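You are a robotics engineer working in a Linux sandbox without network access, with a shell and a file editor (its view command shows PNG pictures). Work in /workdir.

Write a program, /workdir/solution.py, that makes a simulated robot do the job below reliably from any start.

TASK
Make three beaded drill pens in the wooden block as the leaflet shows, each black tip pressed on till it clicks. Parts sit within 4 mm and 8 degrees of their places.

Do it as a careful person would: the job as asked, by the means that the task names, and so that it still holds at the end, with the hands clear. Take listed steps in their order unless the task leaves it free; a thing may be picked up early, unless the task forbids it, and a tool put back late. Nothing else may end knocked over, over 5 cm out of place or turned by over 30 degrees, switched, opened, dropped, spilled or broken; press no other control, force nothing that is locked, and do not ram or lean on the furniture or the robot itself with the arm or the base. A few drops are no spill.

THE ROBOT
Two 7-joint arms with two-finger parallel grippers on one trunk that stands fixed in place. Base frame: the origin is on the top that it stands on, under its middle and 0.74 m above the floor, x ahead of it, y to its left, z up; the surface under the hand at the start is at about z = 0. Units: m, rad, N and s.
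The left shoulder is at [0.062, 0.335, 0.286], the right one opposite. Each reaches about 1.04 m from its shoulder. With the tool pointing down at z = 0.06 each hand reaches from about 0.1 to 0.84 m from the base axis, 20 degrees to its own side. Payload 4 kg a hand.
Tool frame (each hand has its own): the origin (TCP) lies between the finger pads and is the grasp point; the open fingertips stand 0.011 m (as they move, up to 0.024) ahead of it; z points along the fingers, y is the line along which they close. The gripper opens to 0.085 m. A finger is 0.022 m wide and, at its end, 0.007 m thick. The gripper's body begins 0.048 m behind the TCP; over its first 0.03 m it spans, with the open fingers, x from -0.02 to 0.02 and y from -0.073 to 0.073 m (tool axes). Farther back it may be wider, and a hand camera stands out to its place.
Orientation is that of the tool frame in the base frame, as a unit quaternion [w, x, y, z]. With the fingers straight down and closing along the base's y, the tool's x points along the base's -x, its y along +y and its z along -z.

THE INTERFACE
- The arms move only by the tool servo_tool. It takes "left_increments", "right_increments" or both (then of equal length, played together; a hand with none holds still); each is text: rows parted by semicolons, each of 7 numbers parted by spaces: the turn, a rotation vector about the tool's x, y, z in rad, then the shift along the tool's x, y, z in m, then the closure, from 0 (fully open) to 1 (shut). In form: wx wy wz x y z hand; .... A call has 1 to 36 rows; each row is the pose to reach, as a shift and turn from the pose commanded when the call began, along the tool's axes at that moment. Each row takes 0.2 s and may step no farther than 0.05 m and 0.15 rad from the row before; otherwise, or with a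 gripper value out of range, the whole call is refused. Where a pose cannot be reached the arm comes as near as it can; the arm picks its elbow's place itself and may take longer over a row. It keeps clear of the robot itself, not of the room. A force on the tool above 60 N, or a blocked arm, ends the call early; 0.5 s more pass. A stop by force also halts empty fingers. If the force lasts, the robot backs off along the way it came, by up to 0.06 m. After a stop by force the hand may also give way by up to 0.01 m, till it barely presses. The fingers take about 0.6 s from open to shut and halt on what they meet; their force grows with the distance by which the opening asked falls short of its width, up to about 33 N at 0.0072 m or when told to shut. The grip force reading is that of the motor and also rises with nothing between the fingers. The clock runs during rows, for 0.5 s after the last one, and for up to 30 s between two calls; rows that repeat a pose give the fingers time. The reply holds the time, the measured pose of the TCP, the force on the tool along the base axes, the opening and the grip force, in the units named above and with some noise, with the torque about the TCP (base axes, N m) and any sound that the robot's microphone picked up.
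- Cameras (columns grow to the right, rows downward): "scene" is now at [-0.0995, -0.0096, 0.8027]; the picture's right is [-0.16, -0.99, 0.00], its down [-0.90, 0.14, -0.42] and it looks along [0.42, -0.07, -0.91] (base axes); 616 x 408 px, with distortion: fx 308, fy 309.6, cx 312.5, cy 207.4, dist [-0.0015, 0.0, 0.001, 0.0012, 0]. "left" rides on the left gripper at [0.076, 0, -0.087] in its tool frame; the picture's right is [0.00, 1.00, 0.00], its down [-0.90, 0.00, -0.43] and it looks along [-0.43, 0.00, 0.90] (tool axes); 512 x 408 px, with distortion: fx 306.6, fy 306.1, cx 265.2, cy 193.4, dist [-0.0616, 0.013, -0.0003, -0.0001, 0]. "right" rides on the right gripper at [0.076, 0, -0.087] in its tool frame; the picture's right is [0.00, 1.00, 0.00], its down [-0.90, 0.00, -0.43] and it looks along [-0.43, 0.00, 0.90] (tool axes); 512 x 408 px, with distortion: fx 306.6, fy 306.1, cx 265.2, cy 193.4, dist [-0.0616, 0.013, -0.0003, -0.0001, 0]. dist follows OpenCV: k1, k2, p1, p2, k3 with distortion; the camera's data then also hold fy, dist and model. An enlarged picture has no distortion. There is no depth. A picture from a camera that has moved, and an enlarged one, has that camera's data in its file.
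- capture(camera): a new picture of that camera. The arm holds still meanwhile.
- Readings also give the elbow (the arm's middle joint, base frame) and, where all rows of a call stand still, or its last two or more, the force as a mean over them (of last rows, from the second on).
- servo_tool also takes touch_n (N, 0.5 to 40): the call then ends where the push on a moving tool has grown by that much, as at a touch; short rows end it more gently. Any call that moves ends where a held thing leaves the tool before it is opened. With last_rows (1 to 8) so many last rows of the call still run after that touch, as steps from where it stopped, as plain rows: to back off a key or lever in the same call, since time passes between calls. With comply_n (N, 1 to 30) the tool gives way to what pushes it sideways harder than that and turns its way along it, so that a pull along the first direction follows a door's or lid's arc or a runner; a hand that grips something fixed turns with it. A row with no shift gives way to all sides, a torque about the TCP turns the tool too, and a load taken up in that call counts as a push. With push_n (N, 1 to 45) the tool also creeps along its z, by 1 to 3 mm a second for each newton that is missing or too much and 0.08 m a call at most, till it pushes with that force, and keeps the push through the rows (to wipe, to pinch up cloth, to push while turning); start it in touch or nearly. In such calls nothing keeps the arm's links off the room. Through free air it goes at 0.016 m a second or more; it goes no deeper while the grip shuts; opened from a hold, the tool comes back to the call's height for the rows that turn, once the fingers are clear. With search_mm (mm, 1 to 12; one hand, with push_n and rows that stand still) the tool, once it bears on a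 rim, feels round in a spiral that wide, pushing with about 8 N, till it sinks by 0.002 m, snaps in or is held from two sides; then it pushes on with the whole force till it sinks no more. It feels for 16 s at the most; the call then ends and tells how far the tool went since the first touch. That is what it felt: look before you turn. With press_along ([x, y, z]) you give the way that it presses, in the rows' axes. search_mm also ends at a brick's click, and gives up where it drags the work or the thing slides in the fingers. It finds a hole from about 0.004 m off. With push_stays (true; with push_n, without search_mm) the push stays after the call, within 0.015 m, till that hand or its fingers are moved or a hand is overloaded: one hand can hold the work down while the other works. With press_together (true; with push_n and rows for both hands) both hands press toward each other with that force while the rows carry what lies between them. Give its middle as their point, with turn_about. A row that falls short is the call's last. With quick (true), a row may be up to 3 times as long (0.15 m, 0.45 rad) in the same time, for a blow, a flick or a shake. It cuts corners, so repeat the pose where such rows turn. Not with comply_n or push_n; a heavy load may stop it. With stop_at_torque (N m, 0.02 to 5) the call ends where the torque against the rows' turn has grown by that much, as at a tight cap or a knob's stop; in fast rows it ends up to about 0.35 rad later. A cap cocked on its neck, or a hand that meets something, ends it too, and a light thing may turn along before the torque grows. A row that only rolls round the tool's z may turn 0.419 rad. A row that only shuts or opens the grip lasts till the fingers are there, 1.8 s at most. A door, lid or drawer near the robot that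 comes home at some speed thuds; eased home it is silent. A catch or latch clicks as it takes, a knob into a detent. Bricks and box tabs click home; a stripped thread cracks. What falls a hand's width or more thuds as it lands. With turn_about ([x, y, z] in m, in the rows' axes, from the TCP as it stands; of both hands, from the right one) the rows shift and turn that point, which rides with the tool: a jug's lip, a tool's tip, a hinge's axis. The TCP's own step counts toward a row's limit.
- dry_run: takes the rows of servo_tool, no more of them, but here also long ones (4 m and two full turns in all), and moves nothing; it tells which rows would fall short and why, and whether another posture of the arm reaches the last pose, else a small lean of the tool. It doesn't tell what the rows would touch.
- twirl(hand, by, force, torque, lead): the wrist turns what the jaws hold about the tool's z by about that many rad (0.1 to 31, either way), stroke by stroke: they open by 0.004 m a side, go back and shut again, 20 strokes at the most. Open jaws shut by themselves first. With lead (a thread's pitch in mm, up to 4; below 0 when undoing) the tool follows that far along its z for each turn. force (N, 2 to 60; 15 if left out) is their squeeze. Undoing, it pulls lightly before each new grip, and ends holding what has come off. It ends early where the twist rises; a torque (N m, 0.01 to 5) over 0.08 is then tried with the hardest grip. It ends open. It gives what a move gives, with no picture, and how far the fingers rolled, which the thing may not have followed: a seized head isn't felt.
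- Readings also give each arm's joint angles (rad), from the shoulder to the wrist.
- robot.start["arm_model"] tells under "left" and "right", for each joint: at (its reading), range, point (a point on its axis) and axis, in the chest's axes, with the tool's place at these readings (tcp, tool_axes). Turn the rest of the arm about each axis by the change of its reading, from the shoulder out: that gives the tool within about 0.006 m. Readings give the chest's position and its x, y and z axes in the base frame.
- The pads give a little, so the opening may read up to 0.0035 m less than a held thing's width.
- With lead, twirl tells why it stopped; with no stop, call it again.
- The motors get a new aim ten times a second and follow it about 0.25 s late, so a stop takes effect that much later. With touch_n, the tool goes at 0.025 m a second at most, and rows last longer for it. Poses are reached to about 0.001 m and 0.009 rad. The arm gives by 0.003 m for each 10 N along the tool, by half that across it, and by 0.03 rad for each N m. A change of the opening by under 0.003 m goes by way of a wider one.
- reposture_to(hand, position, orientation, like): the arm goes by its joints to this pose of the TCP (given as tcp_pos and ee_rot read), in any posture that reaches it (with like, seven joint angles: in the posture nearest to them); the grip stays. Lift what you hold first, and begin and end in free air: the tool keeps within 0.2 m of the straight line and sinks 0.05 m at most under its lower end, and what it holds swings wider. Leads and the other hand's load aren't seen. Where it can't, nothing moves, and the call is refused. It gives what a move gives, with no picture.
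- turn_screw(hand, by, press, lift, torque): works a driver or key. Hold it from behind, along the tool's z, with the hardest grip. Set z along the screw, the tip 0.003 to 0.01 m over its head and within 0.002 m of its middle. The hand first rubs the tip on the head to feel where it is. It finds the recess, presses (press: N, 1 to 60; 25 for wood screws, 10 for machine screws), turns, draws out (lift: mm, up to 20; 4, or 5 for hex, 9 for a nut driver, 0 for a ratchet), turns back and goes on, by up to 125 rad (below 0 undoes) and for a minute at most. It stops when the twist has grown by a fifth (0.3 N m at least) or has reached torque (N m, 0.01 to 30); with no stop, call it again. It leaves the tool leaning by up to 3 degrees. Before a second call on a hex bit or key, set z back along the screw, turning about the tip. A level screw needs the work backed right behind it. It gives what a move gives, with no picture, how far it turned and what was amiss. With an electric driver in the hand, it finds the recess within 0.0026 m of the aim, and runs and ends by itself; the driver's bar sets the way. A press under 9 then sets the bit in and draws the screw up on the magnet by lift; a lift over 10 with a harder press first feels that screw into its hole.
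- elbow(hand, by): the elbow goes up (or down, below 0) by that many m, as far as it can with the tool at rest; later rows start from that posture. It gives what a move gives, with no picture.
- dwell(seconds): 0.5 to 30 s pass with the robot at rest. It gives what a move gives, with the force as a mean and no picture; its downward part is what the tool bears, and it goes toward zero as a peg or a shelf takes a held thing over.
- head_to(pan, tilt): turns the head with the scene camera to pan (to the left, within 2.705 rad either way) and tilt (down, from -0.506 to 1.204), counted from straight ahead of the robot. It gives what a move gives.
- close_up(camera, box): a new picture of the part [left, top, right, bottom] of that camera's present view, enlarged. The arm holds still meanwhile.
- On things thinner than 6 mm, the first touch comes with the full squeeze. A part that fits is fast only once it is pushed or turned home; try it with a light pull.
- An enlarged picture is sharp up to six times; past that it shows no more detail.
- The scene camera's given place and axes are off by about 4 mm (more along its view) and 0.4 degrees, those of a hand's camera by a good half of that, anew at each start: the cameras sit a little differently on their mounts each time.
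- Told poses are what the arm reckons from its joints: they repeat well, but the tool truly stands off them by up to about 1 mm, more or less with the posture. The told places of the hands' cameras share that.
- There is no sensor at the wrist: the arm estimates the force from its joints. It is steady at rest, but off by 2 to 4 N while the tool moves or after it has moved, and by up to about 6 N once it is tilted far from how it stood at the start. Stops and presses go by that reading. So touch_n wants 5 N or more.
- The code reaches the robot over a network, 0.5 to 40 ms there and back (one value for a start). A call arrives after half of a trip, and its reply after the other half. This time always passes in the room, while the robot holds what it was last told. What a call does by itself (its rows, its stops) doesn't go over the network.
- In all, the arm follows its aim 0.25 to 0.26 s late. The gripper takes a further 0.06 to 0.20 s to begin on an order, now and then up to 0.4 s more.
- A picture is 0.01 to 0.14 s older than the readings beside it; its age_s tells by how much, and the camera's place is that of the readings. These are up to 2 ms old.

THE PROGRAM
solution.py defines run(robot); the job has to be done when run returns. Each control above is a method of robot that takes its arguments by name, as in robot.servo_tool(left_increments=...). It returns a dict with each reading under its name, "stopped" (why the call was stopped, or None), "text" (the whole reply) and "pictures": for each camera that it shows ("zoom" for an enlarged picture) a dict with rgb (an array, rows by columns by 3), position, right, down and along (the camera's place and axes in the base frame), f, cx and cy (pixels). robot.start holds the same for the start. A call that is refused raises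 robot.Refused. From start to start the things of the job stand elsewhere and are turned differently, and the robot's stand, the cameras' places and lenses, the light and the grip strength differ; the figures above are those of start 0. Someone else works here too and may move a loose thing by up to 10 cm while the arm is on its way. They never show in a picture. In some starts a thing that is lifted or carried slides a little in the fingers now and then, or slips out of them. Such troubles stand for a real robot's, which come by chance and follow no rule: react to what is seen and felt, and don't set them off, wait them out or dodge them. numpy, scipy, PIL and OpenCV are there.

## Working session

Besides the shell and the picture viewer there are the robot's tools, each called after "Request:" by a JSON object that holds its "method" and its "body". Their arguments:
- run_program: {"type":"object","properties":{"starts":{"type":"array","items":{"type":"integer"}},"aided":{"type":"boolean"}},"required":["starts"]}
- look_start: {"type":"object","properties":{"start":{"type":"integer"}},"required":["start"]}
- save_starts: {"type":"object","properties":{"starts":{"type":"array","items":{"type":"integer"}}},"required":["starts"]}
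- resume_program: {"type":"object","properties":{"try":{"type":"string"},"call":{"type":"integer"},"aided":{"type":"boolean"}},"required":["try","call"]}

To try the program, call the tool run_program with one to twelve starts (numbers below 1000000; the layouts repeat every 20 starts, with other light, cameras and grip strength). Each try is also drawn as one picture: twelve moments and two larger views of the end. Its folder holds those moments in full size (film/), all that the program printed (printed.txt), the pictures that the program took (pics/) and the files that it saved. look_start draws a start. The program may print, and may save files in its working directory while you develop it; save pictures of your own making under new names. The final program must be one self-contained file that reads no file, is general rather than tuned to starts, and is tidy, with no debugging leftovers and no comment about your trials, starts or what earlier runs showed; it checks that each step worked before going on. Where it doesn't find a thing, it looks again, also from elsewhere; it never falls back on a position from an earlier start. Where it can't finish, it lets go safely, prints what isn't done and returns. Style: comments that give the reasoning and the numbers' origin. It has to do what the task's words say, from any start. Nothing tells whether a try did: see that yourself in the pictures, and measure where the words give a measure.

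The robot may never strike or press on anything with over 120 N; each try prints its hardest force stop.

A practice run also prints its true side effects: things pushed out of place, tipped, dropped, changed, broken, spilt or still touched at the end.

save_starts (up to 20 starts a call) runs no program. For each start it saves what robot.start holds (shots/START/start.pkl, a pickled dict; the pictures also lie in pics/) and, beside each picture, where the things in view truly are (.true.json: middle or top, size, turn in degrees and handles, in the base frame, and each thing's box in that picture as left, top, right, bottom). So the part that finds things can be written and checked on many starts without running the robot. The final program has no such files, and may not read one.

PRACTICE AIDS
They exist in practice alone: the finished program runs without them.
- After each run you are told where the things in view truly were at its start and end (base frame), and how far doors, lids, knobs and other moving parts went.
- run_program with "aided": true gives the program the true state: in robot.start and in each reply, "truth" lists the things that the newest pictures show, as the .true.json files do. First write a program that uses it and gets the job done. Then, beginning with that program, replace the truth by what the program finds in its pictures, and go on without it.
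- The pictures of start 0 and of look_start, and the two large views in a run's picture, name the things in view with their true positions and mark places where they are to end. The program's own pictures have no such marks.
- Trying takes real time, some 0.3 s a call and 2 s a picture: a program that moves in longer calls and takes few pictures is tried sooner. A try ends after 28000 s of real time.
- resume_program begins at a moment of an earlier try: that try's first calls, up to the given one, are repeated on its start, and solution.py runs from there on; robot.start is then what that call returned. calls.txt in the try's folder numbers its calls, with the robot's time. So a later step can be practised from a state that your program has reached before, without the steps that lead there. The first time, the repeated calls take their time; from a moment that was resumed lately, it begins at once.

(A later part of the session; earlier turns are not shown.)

View /workdir/runs/034_start106/film.png

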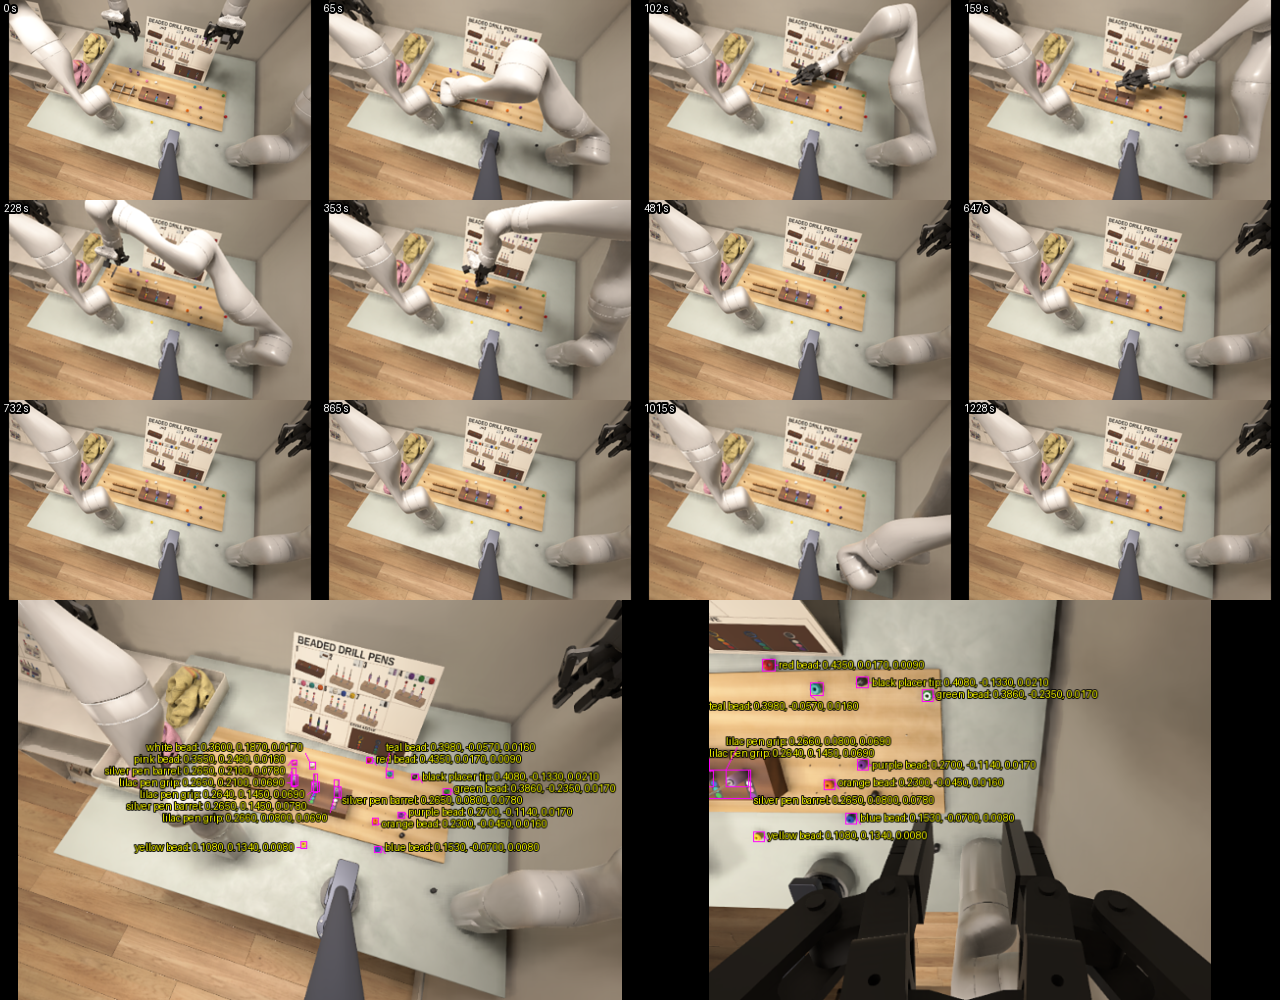

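```bash
cd /workdir && wc -l dev/p*.py && python dev/sum.py 034 | tail -60
```

```text
    10 dev/p0_head.py
    71 dev/p1_geom.py
   178 dev/p2_arm.py
   224 dev/p3_view.py
   200 dev/p4_kit.py
    35 dev/p4b_fingers.py
   271 dev/p5_motion.py
   341 dev/p6_plan.py
   249 dev/p7_find.py
   636 dev/p8_job.py
     4 dev/peek.py
  2219 total
   1283.8 inspect False bla[51, 41, 7]L:0.36 slope 1 [4s cpu]
   1328.6 inspect False bla[122, 17, 7]L:0.28 slope 1 [10s cpu]
   1370.7 inspect False bla[52, 43, 7]L:0.22 slope -2 [4s cpu]
   1379.0 inspect False bla[200, -35, 20]L:0.09 slope 25 [5s cpu]
   1395.4 inspect False bla[178, 346, 16]L:0.03 slope -13 [9s cpu]
   1487.7 inspect False bla[302, 559, 7]L:0.08 slope -6 [7s cpu]
   1533.5 inspect False bla[420, -251, 16]L:0.05 slope 2 [11s cpu]
   1602.3 inspect False bla[-123, 108, 7]L:0.47 slope 0
   1633.3 inspect False bla[121, 25, 8]L:0.14 slope 4
   1640.2 inspect False bla[54, 40, 7]L:0.08 slope -2 [4s cpu]
   1828.3 inspect False bla[-124, 104, 7]L:0.43 slope -0
   1849.6 !! TROUBLE in reach_for - there is no room to take hold of the black tip (call 1340)
## 034_start103 added 18 997.0 END real 1800 grip 31 LAY 4 looks 4
   385.1 lower short 34.2
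   500.9    fit#51 measure_hold tall n=3 score 0.76 mm [-0.1  0.  -0.1] deg [-0.4 -0.2 -7. ]
   508.4 lower short 6.1
   847.4    fit#105 measure_hold tip n=45 score 0.39 mm [ 1.6 -0.2 -6.8] deg [-1.2 33.3 -7.8]
   954.2    fit#116 measure_hold tip n=16 score 0.68 mm [ 0.2 -0.   0.6] deg [-0.2  0.7  0.9]
   959.3 lower short 8.4
## 034_start104 added 18 815.6 END real 1446 grip 26 LAY 2 looks 3
   734.2    fit#83 measure_hold tip n=16 score 0.77 mm [0.1 0.1 0.1] deg [-0.5  0.8  9.2]
   769.6    fit#88 measure_hold tip n=16 score 0.71 mm [ 0.1 -0.   0.4] deg [ -0.2   0.2 -10.1]
   774.8 lower short 7.8
## 034_start106 added 6 1228.2 END real 2337 grip 23 LAY 2 looks 48
   472.4    call 349 reposture_to l {} stop: None z 172.4 F [-0.9  0.5  1.6] w 7.7 heard: thud
   473.1    call 350 reposture_to l {} stop: stopped (left hand): the held thing left the tool; the commanded pose is now the measured one z 172.2 F [-0.
   473.1 !! TROUBLE in carry - the left arm didn't arrive: stopped (left hand): the held thing left the tool; the commanded pose is now the measured one 
   516.4 !! TROUBLE in reach_for - there is no room to take hold of the red bead (call 374)
   589.1 !! TROUBLE in reach_for - there is no room to take hold of the red bead (call 398)
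   695.8 !! TROUBLE in reach_for - there is no room to take hold of the red bead (call 441)
   810.9 !! TROUBLE in reach_for - there is no room to take hold of the red bead (call 484)
   1212.6 !! TROUBLE in reach_for - no red part is to be found (call 741)
## 034_start112 added 18 1100.7 END real 1891 grip 28 LAY 1 looks 5
   578.3    fit#75 measure_hold grip n=45 score 0.66 mm [ 1.2  1.9 -0.8] deg [ 1.6 -4.9 -0. ]
   589.9 lower short 24.3
   893.0 inspect False whi[533, -113, 8]L:0.24 slope 0
   1010.7    call 763 servo_tool l {} stop: stopped in row 9 (left hand): the held thing left the tool; the commanded pose is now the measured one z 162.
   1010.7 !! TROUBLE in carry - the left arm didn't arrive: stopped in row 9 (left hand): the held thing left the tool; the commanded pose is now the mea
## 034_start113 added 18 946.7 END real 1723 grip 20 LAY 1 looks 8
   370.2 inspect False lil[238, 69, 23]L:0.38 slope 25 [17s cpu]
## 034_start115 added 18 909.2 END real 1579 grip 29 LAY 2 looks 8
   313.5    call 216 servo_tool l {} stop: stopped in row 12 (left hand): the held thing left the tool; the commanded pose is now the measured one z 176.
   313.5 !! TROUBLE in carry - the left arm didn't arrive: stopped in row 12 (left hand): the held thing left the tool; the commanded pose is now the mea
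   893.2    fit#91 measure_hold tip n=16 score 0.72 mm [ 0.2 -0.1 -0.2] deg [0.1 0.1 0.2]
## 034_start116 added 18 753.1 END real 1397 grip 19 LAY 0 looks 4
## 034_start118 added 18 994.8 END real 1735 grip 40 LAY 4 looks 4
   374.0 look_on_pen rise -0.4 yaw 9.2
   571.8    call 468 servo_tool l {} stop: stopped in row 3 (left hand): the held thing left the tool; the commanded pose is now the measured one z 109.0
   571.8 !! TROUBLE in carry - the left arm didn't arrive: stopped in row 3 (left hand): the held thing left the tool; the commanded pose is now the meas
   691.9    fit#76 measure_hold tall n=45 score 0.49 mm [-3.8 -0.2  2.6] deg [-0.1 -0.7 -3.5]
   760.1    call 624 servo_tool r {} stop: stopped in row 16 (right hand): the held thing left the tool; the commanded pose is now the measured one z 184
   760.1 !! TROUBLE in carry - the right arm didn't arrive: stopped in row 16 (right hand): the held thing left the tool; the commanded pose is now the m
   830.6 lower short 7.3
   907.3    fit#102 measure_hold tip n=16 score 0.61 mm [ 0.  -0.3  0.1] deg [ 0.2 -0.4  6.1]
   949.2    fit#107 measure_hold tip n=16 score 0.69 mm [ 0.1 -0.   0.5] deg [ 0.   0.1 -0.4]
   957.4 lower short 7.5
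## 034_start119 added 18 937.3 END real 1752 grip 28 LAY 0 looks 5
   337.2 inspect False lil[292, 30, 64]L:1.00 slope 31 [4s cpu]
   414.7 lower short 34.1
   486.1 look_on_pen rise -0.2 yaw 8.0
```

```bash
cd /workdir && cat dev/p0_head.py dev/p1_geom.py dev/p2_arm.py
```

```text
"""Make three beaded drill pens in the wooden block."""

from collections import Counter
from copy import copy
from dataclasses import dataclass, field, replace

import cv2
import numpy as np
from scipy.spatial import ConvexHull
from scipy.spatial.transform import Rotation


# ------------------------------------------------------------------------------------------------
# Geometry. A pose is a 4 x 4 matrix; most helpers also take stacks of them.
# ------------------------------------------------------------------------------------------------

X, Y, Z = np.eye(3)


def unit(v):
    v = np.asarray(v, float)
    return v / np.maximum(np.linalg.norm(v, axis=-1, keepdims=True), 1e-12)


def wrap(angle, period=2 * np.pi):
    return (angle + period / 2) % period - period / 2


def grid(*ranges):
    return [values.ravel() for values in np.meshgrid(*(np.arange(*limits) for limits in ranges))]


def turn(axis, angle):
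    """Rotation matrix about an axis; a stack of them for an array of angles."""
    angle = np.asarray(angle, float)
    vectors = (angle[..., None] * unit(axis)).reshape(-1, 3)
    return Rotation.from_rotvec(vectors).as_matrix().reshape(angle.shape + (3, 3))


def pose(position=(0, 0, 0), rotation=np.eye(3)):
    position, rotation = np.asarray(position, float), np.asarray(rotation, float)
    result = np.zeros(np.broadcast_shapes(position.shape[:-1], rotation.shape[:-2]) + (4, 4))
    result[..., :3, :3], result[..., :3, 3], result[..., 3, 3] = rotation, position, 1
    return result


def apply(frame, points):
    return np.asarray(points) @ np.swapaxes(frame[..., :3, :3], -1, -2) + frame[..., None, :3, 3]


def shifted(frame, by):
    return pose(frame[..., :3, 3] + by, frame[..., :3, :3])


def frame_along(axis, hint=X):
    """A rotation whose z is the given axis and whose x is as near to the hint as it can be."""
    z = unit(axis)
    y = np.cross(z, hint)
    y = unit(y if np.linalg.norm(y) > 1e-3 else np.cross(z, [0.3, 0.8, 0.5]))
    return np.column_stack([np.cross(y, z), y, z])


def tool_rotation(bearing, tilt=0.0):
    """Fingers down, the camera on the side of this compass bearing; a tilt lifts the camera."""
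    return turn(Z, bearing) @ np.diag([1.0, -1.0, -1.0]) @ turn(Y, tilt)


def gap(a, b):
    """Distance and angle between two poses."""
    cosine = (np.einsum("...ij,...ij", a[..., :3, :3], b[..., :3, :3]) - 1) / 2
    return np.linalg.norm(a[..., :3, 3] - b[..., :3, 3], axis=-1), np.arccos(np.clip(cosine, -1, 1))


def straight(a, b, step, angle_step=0.1):
    """Evenly spaced poses after a, up to and including b."""
    distance, angle = gap(a, b)
    count = int(max(distance / step, angle / angle_step)) + 1
    share = np.arange(1, count + 1)[:, None] / count
    change = Rotation.from_matrix(b[:3, :3] @ a[:3, :3].T).as_rotvec()
    return pose(a[:3, 3] + share * (b[:3, 3] - a[:3, 3]),
                Rotation.from_rotvec(share * change).as_matrix() @ a[:3, :3])


# ------------------------------------------------------------------------------------------------
# The robot's body. The lengths and signs are those of robot.start["arm_model"] with all joints at
# zero; its sideways offsets of under 7 mm are left out, since this model only judges reach and
# clearance. The hand's outline was measured in pictures that the other hand took of it.
# ------------------------------------------------------------------------------------------------

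HANDS = ("left", "right")
SHOULDER = {"left": np.array([0.06, 0.33, 0.2857]), "right": np.array([0.06, -0.33, 0.2857])}
JOINT_SIGN = {"left": np.array([-1, 1, 1, 1, 1, 1, 1]), "right": np.array([1, 1, -1, 1, -1, 1, -1])}
UPPER_ARM, FOREARM, WRIST_TO_TCP = 0.4208, 0.3143, 0.3095
JOINT_LIMIT = np.array([3.054, 2.199, 3.054, 2.530, 3.054, 2.042, 3.054])
JOINT_SPARE = np.array([0.35, 0.15, 0.35, 0.06, 0.35, 0.12, 0.40])
HALF_TURN = np.diag([-1.0, -1.0, 1.0])
FULL_OPENING = 0.085
CAMERA_AT, CAMERA_LOOKS = np.array([0.076, 0, -0.087]), unit([-0.43, 0, 0.903])


def other(hand):
    return HANDS[1 - HANDS.index(hand)]


def forward(hand, joints):
    """Elbow, wrist and tool pose for joint readings."""
    a = np.moveaxis(np.asarray(joints) * JOINT_SIGN[hand], -1, 0)
    upper = turn(Z, a[0]) @ turn(Y, a[1])
    fore = upper @ turn(Z, a[2]) @ turn(Y, a[3])
    tool = fore @ turn(Z, a[4]) @ turn(Y, a[5]) @ turn(Z, a[6]) @ HALF_TURN
    elbow = SHOULDER[hand] + UPPER_ARM * upper[..., 2]
    wrist = elbow + FOREARM * fore[..., 2]
    return elbow, wrist, pose(wrist + WRIST_TO_TCP * tool[..., 2], tool)


def inverse(hand, tool):
    """Joint readings with the elbow straight above the line from shoulder to wrist, and how far
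    (rad) they stay inside their working range; that is negative for a pose out of reach."""
    reach = tool[..., :3, 3] - WRIST_TO_TCP * tool[..., :3, 2] - SHOULDER[hand]
    span = np.linalg.norm(reach, axis=-1)
    bend = np.arccos(np.clip((span**2 - UPPER_ARM**2 - FOREARM**2) / (2 * UPPER_ARM * FOREARM), -1, 1))
    swing = np.arctan2(reach[..., 1], reach[..., 0])
    lean = np.arccos(reach[..., 2] / span) - np.arctan2(FOREARM * np.sin(bend),
                                                        UPPER_ARM + FOREARM * np.cos(bend))
    rest = np.swapaxes(turn(Z, swing) @ turn(Y, lean + bend), -1, -2) @ tool[..., :3, :3] @ HALF_TURN
    joints = np.stack([swing, lean, 0 * swing, bend, np.arctan2(rest[..., 1, 2], rest[..., 0, 2]),
                       np.arccos(np.clip(rest[..., 2, 2], -1, 1)),
                       np.arctan2(rest[..., 2, 1], -rest[..., 2, 0])], -1) * JOINT_SIGN[hand]
    spare = np.min(JOINT_LIMIT - JOINT_SPARE - np.abs(joints), axis=-1)
    # A stretched elbow or a straight wrist is a singular posture, where joints would have to race.
    return joints, np.minimum(spare, np.minimum(joints[..., 3] - 0.35, joints[..., 5] - 0.35))


def fingertips(opening):
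    """How far the fingertips stand ahead of the TCP: they swing on links 57 mm long."""
    return -0.0328 + np.sqrt(0.0572**2 - (np.asarray(opening) / 2 - 0.0056) ** 2)


def hand_spheres(opening):
    """The hand as rows of x, y, z, radius and the berth that each piece is to be given."""
    tip, face = fingertips(opening), opening / 2
    knuckle = np.array([face + 0.020, tip - 0.049])
    spheres = []
    for side in (1, -1):
        for back in (0.0035, 0.008):
            spheres += [(x, side * (face + 0.0035), tip - back, 0.0037, 0.001)
                        for x in (-0.0078, -0.0026, 0.0026, 0.0078)]
        for back in (0.013, 0.021, 0.029, 0.037):
            spheres += [(x, side * (face + 0.0066), tip - back, 0.007, 0.002) for x in (-0.005, 0.005)]
        for share in (0, 0.33, 0.67, 1):
            y, z = knuckle + share * (np.array([0.057, -0.075]) - knuckle)
            spheres += [(x, side * y, z, 0.014, 0.004) for x in (-0.007, 0.007)]
        for y, z in ((face + 0.010, tip - 0.048), (face / 2 + 0.015, -0.045), (0.022, -0.060), (0.006, -0.058)):
            spheres += [(x, side * y, z, 0.010, 0.002) for x in (-0.010, 0.010)]
        spheres += [(0, side * 0.022, -0.080, 0.025, 0.004), (0.068, side * 0.030, -0.158, 0.025, 0.006)]
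    spheres += [(0, 0, z, 0.041, 0.006) for z in (-0.100, -0.130, -0.160, -0.200, -0.240, -0.275)]
    spheres += [(0.085, 0, -0.099, 0.023, 0.006), (0.055, 0, -0.120, 0.014, 0.006),
                (0.066, 0, -0.158, 0.025, 0.006), (-0.036, 0, -0.101, 0.026, 0.004), (0, 0, -0.058, 0.010, 0.002)]
    return np.array(spheres)


def arm_spheres(hand, elbow, wrist):
    """Upper arm and forearm in the same form, in the base frame."""
    share = np.linspace(0, 1, 6)[:, None]
    elbow, wrist = elbow[..., None, :], wrist[..., None, :]
    centres = np.concatenate([SHOULDER[hand] + share[2:] * (elbow - SHOULDER[hand]),
                              elbow + share[1:] * (wrist - elbow)], axis=-2)
    return np.concatenate([centres, np.broadcast_to([0.055, 0.010], centres.shape[:-1] + (2,))], -1)


def placed(spheres, frames):
    centres = apply(frames, spheres[:, :3])
    return np.concatenate([centres, np.broadcast_to(spheres[:, 3:], centres.shape[:-1] + (2,))], -1)


@dataclass
class Solid:
    """An obstacle: a box with these half sizes, or the upright cylinder that fits in it."""
    frame: np.ndarray
    half: np.ndarray
    is_round: bool = False

    def __post_init__(self):
        self.extent = np.abs(self.frame[:3, :3]) @ self.half
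        self.top = self.frame[2, 3] + self.extent[2]

    def distance(self, points):
        x, y, z = np.moveaxis(np.abs((points - self.frame[:3, 3]) @ self.frame[:3, :3]), -1, 0)
        if self.is_round:
            x, y = 0, np.sqrt(x * x + y * y)
        return np.sqrt(sum(np.maximum(value - half, 0) ** 2 for value, half in zip((x, y, z), self.half)))


def box(frame, low, high):
    low, high = np.asarray(low, float), np.asarray(high, float)
    return Solid(frame @ pose((low + high) / 2), (high - low) / 2)


def cylinder(start, end, radius):
    start, end = np.asarray(start, float), np.asarray(end, float)
    half = np.array([radius, radius, np.linalg.norm(end - start) / 2])
    return Solid(pose((start + end) / 2, frame_along(end - start)), half, True)


def arm_solids(hand, joints, opening=FULL_OPENING):
    """An arm that stands still, as an obstacle. The upper arm is drawn as wide as its shoulder and the
    15 mm or so at which the robot itself stops the other hand."""
    elbow, wrist, tool = forward(hand, joints)
    upper, fore = unit(elbow - SHOULDER[hand]), unit(wrist - elbow)
    return [cylinder(SHOULDER[hand] - 0.05 * upper, elbow + 0.05 * upper, 0.068),
            cylinder(elbow - 0.05 * fore, wrist + 0.05 * fore, 0.058),
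            box(tool, [-0.062, -0.058, -0.36], [0.11, 0.058, -0.072]),
            box(tool, [-0.022, -0.075, -0.09], [0.022, 0.075, -0.018]),
            box(tool, [-0.014, -opening / 2 - 0.016, -0.02], [0.014, opening / 2 + 0.016, 0.025])]


# The columns under the shoulders, and the head's pole with its foot and bracket.
TRUNK = [cylinder(top * [1, 1, 0], top + 0.045 * Z, 0.053) for top in SHOULDER.values()] + [
    cylinder([0, 0, 0], [0, 0, 0.045], 0.051),
    box(np.eye(4), [-0.10, -0.03, 0.04], [0.074, 0.03, 0.11]),
    cylinder([0, 0, 0.1], [-0.12, 0, 0.75], 0.03),
    box(np.eye(4), [-0.20, -0.08, 0.72], [-0.04, 0.08, 0.9])]


def clearance(spheres, solids, enough=0.03):
    """For each set of spheres, the least room that is left beyond their berths."""
    room = np.full(len(spheres), enough)
    if len(spheres):
        centres, reach = spheres[..., :3], spheres[0, :, 3] + spheres[0, :, 4]
        low, high = centres.min(0), centres.max(0)
        middles, extents = np.array([(solid.frame[:3, 3], solid.extent) for solid in solids]).swapaxes(0, 1)[:, :, None]
        apart = (np.abs(middles - (low + high) / 2) - extents - (high - low) / 2).max(-1)
        for solid, near in zip(solids, apart < reach + enough):
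            if near.any():
                room = np.minimum(room, np.min(solid.distance(centres[:, near]) - reach[near], axis=-1))
    return room


def hidden(eye, points, solids):
    """Whether one of the solids stands between the eye and each of the points."""
    sight = (eye - points)[..., None, :]
    along = np.geomspace(0.004, 0.8 * np.linalg.norm(sight, axis=-1).min(), 60)
    line = points[..., None, :] + unit(sight) * along[:, None]
    return np.any([solid.distance(line).min(-1) < 0.002 for solid in solids], axis=0)


def follow(hand, joints, path):
    """The joint readings along a path of tool poses. The arm picks its elbow's place by turning its
    joints as little as it can, so the pseudo-inverse foretells it."""
    nudges, course = np.vstack([np.zeros(7), 1e-5 * np.eye(7)]), []
    for target in path:
        for _ in range(2):
            poses = np.concatenate([forward(hand, joints + nudges)[2], target[None]])
            turns = Rotation.from_matrix(poses[1:, :3, :3] @ poses[0, :3, :3].T).as_rotvec()
            steps = np.hstack([poses[1:, :3, 3] - poses[0, :3, 3], turns])
            jacobian = steps[:7].T / 1e-5
            joints = joints + jacobian.T @ np.linalg.solve(jacobian @ jacobian.T + 1e-5 * np.eye(6), steps[7])
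        course.append(joints)
    return np.array(course)
```

```bash
cd /workdir && cat dev/p4_kit.py dev/p4b_fingers.py
```

```text
# ------------------------------------------------------------------------------------------------
# The kit. All sizes were measured in enlarged pictures. A part's frame sits in its middle, with z
# along its axis, pointing up when the part is in its place.
# ------------------------------------------------------------------------------------------------

def lathe(profile, facets):
    """The corners of a turned body, from (height, radius) pairs in mm."""
    around = np.arange(facets) * 2 * np.pi / facets
    return np.array([(r * np.cos(a), r * np.sin(a), z) for z, r in profile for a in around]) / 1000


def rings(height, radius, facets):
    """The rims of a bore at the lower and the upper end, as marks."""
    closed = np.arange(facets + 1) % facets
    return [(lathe([(end * height, radius)], facets)[closed], end * Z) for end in (-1, 1)]


@dataclass(eq=False)
class Shape:
    kind: str
    pieces: list        # convex bodies, as their corners
    marks: list
    stretches: list     # where the fingers may hold it: width, and from where to where along the axis
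    period: float       # the turn about the axis after which it looks the same; 0 if it is round
    reversible: bool    # whether both ends are alike

    def __post_init__(self):
        self.corners = np.vstack(self.pieces)
        self.foot, self.length = self.corners[:, 2].min(), np.ptp(self.corners[:, 2])
        self.radius = np.hypot(self.corners[:, 0], self.corners[:, 1]).max()
        self.width = max(width for width, _, _ in self.stretches)
        self.model = Model(self.pieces, self.marks)

    def solids(self, frame):
        return [cylinder(*apply(frame, np.outer([piece[:, 2].min(), piece[:, 2].max()], Z)),
                         np.hypot(piece[:, 0], piece[:, 1]).max()) for piece in self.pieces]

    def spheres(self, frame):
        heights = np.linspace(-0.5, 0.5, 7) * max(self.length - 2 * self.radius, 0)
        return placed(np.array([(0, 0, z, self.radius, 0.003) for z in heights]), frame)


BARREL = Shape("barrel", [lathe([(-60.3, 1.15), (-53.5, 1.15)], 16),                    # brass nib
                          lathe([(-53.5, 2), (-46, 5), (9.5, 5)], 24),                  # body
                          lathe([(-28.5, 7.5), (-25.5, 7.5)], 24),                      # collar
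                          lathe([(9.5, 1.4), (58.8, 1.4), (60.3, 0.7)], 16)],           # rod
               [], [(0.0028, 0.0095, 0.058), (0.010, -0.0255, 0.0095)], 0, False)
GRIP = Shape("grip", [lathe([(-17, 7.5), (-13, 9), (13, 9), (17, 7.5)], 24)],
             rings(16, 5.3, 24), [(0.018, -0.013, 0.013)], 0, True)
TALL_BEAD = Shape("bead", [lathe([(-7.5, 5.5), (-4.6, 8.5), (4.6, 8.5), (7.5, 5.5)], 12)],
                  rings(7.5, 3.3, 12) + rings(6, 1.9, 12), [(0.0164, -0.0046, 0.0046)], np.pi / 6, True)
WIDE_BEAD = Shape("bead", [lathe([(-6.5, 7), (-3.7, 9.5), (3.7, 9.5), (6.5, 7)], 8)],
                  rings(6.5, 3.3, 8) + rings(5.1, 1.9, 8), [(0.0176, -0.0037, 0.0037)], np.pi / 4, True)
BLADE = np.array([(x, y, z) for x in (-1.3, 1.3) for y in (-5.2, 5.2) for z in (3.3, 11)]) / 1000
TIP = Shape("tip", [lathe([(-12, 6.75), (1.8, 6.75)], 24), BLADE], rings(12, 3.3, 24)[:1],
            [(0.0135, -0.012, 0.0018)], np.pi, False)
COLLAR_AT = -0.0285

# The leaflet's steps 2 to 7, each for the left, the middle and the right pen.
STEPS = [("silver",) * 3, ("lilac",) * 3, ("red", "green", "purple"), ("orange", "teal", "pink"),
         ("yellow", "blue", "white"), ("black",) * 3]
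SHAPE_OF = {colour: shape for step, shape in
            zip(STEPS, (BARREL, GRIP, TALL_BEAD, WIDE_BEAD, TALL_BEAD, TIP)) for colour in step}


@dataclass(eq=False)
class Part:
    colour: str
    frame: np.ndarray
    score: float = 1.0      # how well the picture that showed it bore it out

    @property
    def shape(self):
        return SHAPE_OF[self.colour]

    @property
    def position(self):
        return self.frame[:3, 3]

    @property
    def axis(self):
        return self.frame[:3, 2]

    @property
    def upright(self):
        return abs(self.axis[2]) > 0.995

    @property
    def name(self):
        return f"{self.colour} {self.shape.kind}"


# The bench's frame lies on the table under the block's middle hole, with y along the row of holes.
BOARD_TOP, BLOCK_TOP = 0.009, 0.049
BODY_TOP, ROD_TOP = BLOCK_TOP - COLLAR_AT + np.array([0.0098, 0.0603])     # of a barrel in its hole
BOARD = ([-0.100, -0.400, 0], [0.160, 0.400, BOARD_TOP])
BLOCK = ([-0.052, -0.105, BOARD_TOP], [0.028, 0.105, BLOCK_TOP])
TRAY = ([-0.135, 0.434, 0], [0.43, 0.70, 0.062])
TABLE = ([-0.375, -0.570, -0.2], [0.44, 0.70, 0])       # walls stand behind it and to its right
HOLES = np.array([(0, y, BLOCK_TOP) for y in (0.065, 0, -0.065)])
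DOTS = np.array([hole - x * X for hole in HOLES for x in (0.0185, 0.030, 0.0415)])     # the colour legend
PEGS = np.array([(x, 0.360, 0) for x in (-0.050, 0.010, 0.070)])       # for the grips, and for the small parts:
PINS = np.array([(x, y, 0) for x in (-0.055, 0, 0.055) for y in (-0.160, -0.215, -0.270, -0.340)])
RAILS, SLOTS = (-0.0336, 0.0095), (0.160, 0.220, 0.280)
# A barrel lies in a slot with its nib forward, or turned round about the middle between the rails.
RACK = np.array([pose([np.mean(RAILS) + 0.017 * way, y, 0.034], frame_along(way * X, Z))
                 for y in SLOTS for way in (-1, 1)])


def cuboid(low, high):
    return np.array([(x, y, z) for x in (low[0], high[0]) for y in (low[1], high[1]) for z in (low[2], high[2])])


def rectangle(left, right, bottom, top):
    return np.array([(0, left, bottom), (0, right, bottom), (0, right, top), (0, left, top), (0, left, bottom)]), -X


RACK_BOXES = [([x - 0.004, 0.140, BOARD_TOP], [x + 0.004, 0.300, 0.0292]) for x in RAILS] + [
    ([x - 0.004, y - 0.0095, 0.0292], [x + 0.004, y + 0.0095, 0.0340]) for x in RAILS for y in SLOTS]     # cheeks
CIRCLES = [(centre + rings(1, 5.1, 24)[1][0] * [1, 1, 0], Z) for centre in (*HOLES, *DOTS)]
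BLOCK_MODEL = Model([cuboid(*BLOCK)], CIRCLES, 0.002)
BOARD_MODEL = Model([cuboid(*corners) for corners in (BOARD, *RACK_BOXES[:2])], [], 0.003)
BENCH_MODEL = Model([cuboid(*corners) for corners in (BLOCK, BOARD, *RACK_BOXES[:2])], CIRCLES, 0.003)
# The leaflet is an A3 sheet that leans back; the dark view from above is at its lower right.
LEAFLET_LEAN, SHEET, PANEL = 0.56, (0.210, -0.210, 0.003, 0.300), (-0.010, -0.190, 0.014, 0.081)
LEAFLET_MODEL = Model([], [rectangle(*SHEET), rectangle(*PANEL)], 0.004)


@dataclass
class Bench:
    """Everything that stands on the table."""
    frame: np.ndarray                                       # of the board
    block: np.ndarray                                       # the same, till the loose block is shifted
    leaflet: np.ndarray                                     # middle of its foot, z up its face
    loose: list = field(default_factory=list)
    pens: list = field(default_factory=lambda: [[], [], []])
    doubts: list = field(default_factory=list)              # what the last pictures showed too faintly
    decoys: list = field(default_factory=list)              # what a close look showed not to be a part

    @property
    def parts(self):
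        return self.loose + sum(self.pens, [])

    def point(self, *local):
        return apply(self.frame, [local])[0]

    def local(self, corners, points):
        """The points in the frame that these corners are given in."""
        frame = self.block if corners is BLOCK else self.frame
        return (np.asarray(points) - frame[:3, 3]) @ frame[:3, :3]

    def over(self, corners, point, border=0.0):
        at = self.local(corners, point)[:2]
        return np.all(at > np.subtract(corners[0][:2], border)) and np.all(at < np.add(corners[1][:2], border))

    def dismiss(self, part):
        self.loose.remove(part)
        self.decoys.append(part)

    def move_block(self, frame):
        for part in sum(self.pens, []):
            part.frame = frame @ np.linalg.inv(self.block) @ part.frame
        self.block = frame

    def seat(self, pen, shape):
        """The place of the next part on this pen, turned as the leaflet's view from above has it. The
        grip rests on the barrel's collar, the first bead on the top of its body."""
        if shape is BARREL:
            height = -COLLAR_AT
        elif shape is GRIP:
            height = 0.003 - shape.foot
        else:
            height = BODY_TOP - BLOCK_TOP + sum(part.shape.length for part in self.pens[pen][2:]) - shape.foot
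        return self.block @ pose(HOLES[pen] + height * Z)

    def missing(self, colour):
        """How many parts of this colour the pens still lack."""
        return sum(STEPS, ()).count(colour) - sum(part.colour == colour for part in sum(self.pens, []))

    def furniture(self):
        return [box(self.frame, *corners) for corners in (
            BOARD, TRAY, ([-1, -1, -0.2], [1, 1.5, 0]), ([-1, -1, 0], [1, TABLE[0][1], 2]),
            ([TABLE[1][0], -1, 0], [1, 1.5, 2]), ([-1, 0.85, 0], [1, 1.5, 2]),      # shelves stand to the left
            ([-0.11, 0.47, 0], [0.43, 1.2, 0.11]))                                  # cloths in the tray
        ] + [box(self.block, *BLOCK), box(self.leaflet, [-0.003, -0.215, 0], [0.05, 0.215, 0.303])]

    def solids(self, without=None):
        solids = self.furniture() + [box(self.frame, *corners) for corners in RACK_BOXES]
        for feet, height, radius in ((PEGS, 0.026, 0.004), (PINS, 0.015, 0.002)):
            solids += [cylinder(foot, foot + height * Z, radius) for foot in apply(self.frame, feet)]
        return solids + [solid for part in self.parts if part is not without
                         for solid in part.shape.solids(part.frame)]

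    def cover(self, point, without=()):
        """The things near this point, which may hide some of what is there."""
        return [(BOARD_MODEL, self.frame), (BLOCK_MODEL, self.block)] + [
            (part.shape.model, part.frame) for part in self.parts
            if part not in without and np.linalg.norm((part.position - point)[:2]) < 0.08]


def slab(outline, low, high):
    """A flat body between two values of y, from its outline in x and z."""
    return np.array([(x, y, z) for x, z in outline for y in (low, high)])


def finger_model(opening, pads_only=False):
    """Pads, fingers, links and palm in the tool's frame. A pad is 22 by 37 mm with rounded corners; a pale
    stripe runs along its side, from 1.6 to 6.6 mm behind its face."""
    face, tip = opening / 2, fingertips(opening)
    rear, quarter = tip - 0.0372, np.linspace(0, np.pi / 2, 5)
    corner = np.column_stack([0.0066 + 0.0044 * np.cos(quarter), tip - 0.0044 * (1 - np.sin(quarter))])
    outline = np.vstack([corner, corner * [-1, 1], [(0.011, rear), (-0.011, rear)]])
    bodies = [slab(outline, face, face + 0.0066),
              slab([(x, z) for x in (-0.007, 0.007) for z in (tip - 0.006, rear)], face + 0.0066, face + 0.013),
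              np.array([(x, y, z) for x in (-0.0175, 0.0175) for y, z in (
                  (face + 0.003, rear - 0.004), (face + 0.03, rear - 0.006), (0.071, -0.075), (0.006, -0.06))]),
              slab([(x, z) for x in (-0.04, 0.04) for z in (-0.075, -0.3)], 0, 0.042)]
    stripe = np.array([(0.011, face + 0.0016, z) for z in (tip - 0.0044, rear)])
    mirrors = ([1, 1, 1], [1, -1, 1])
    return Model([body * mirror for body in bodies[:1 if pads_only else None] for mirror in mirrors],
                 [(stripe * mirror, X) for mirror in mirrors])


def camera_correction(views, tool):
    """Where a hand's camera truly sits, told by where it sees the open pads. This also leaves out the
    arm's own error, which the told camera pose shares with the told tool pose."""
    pads = finger_model(FULL_OPENING, pads_only=True)
    pads.points = pads.points - CAMERA_AT
    told = tool @ pose(CAMERA_AT)
    fit = Fit(pads, told, [0.0025] * 3 + [0.003] * 3, tool[:3, :3]).refine(
        views, (0.003, 0.0015, 0.0008, 0.0004, 0.0002, 0.0001), draws=1000)
    camera = views[0].told
    return np.linalg.inv(camera) @ told @ np.linalg.inv(fit.frame) @ camera, fit.score
```

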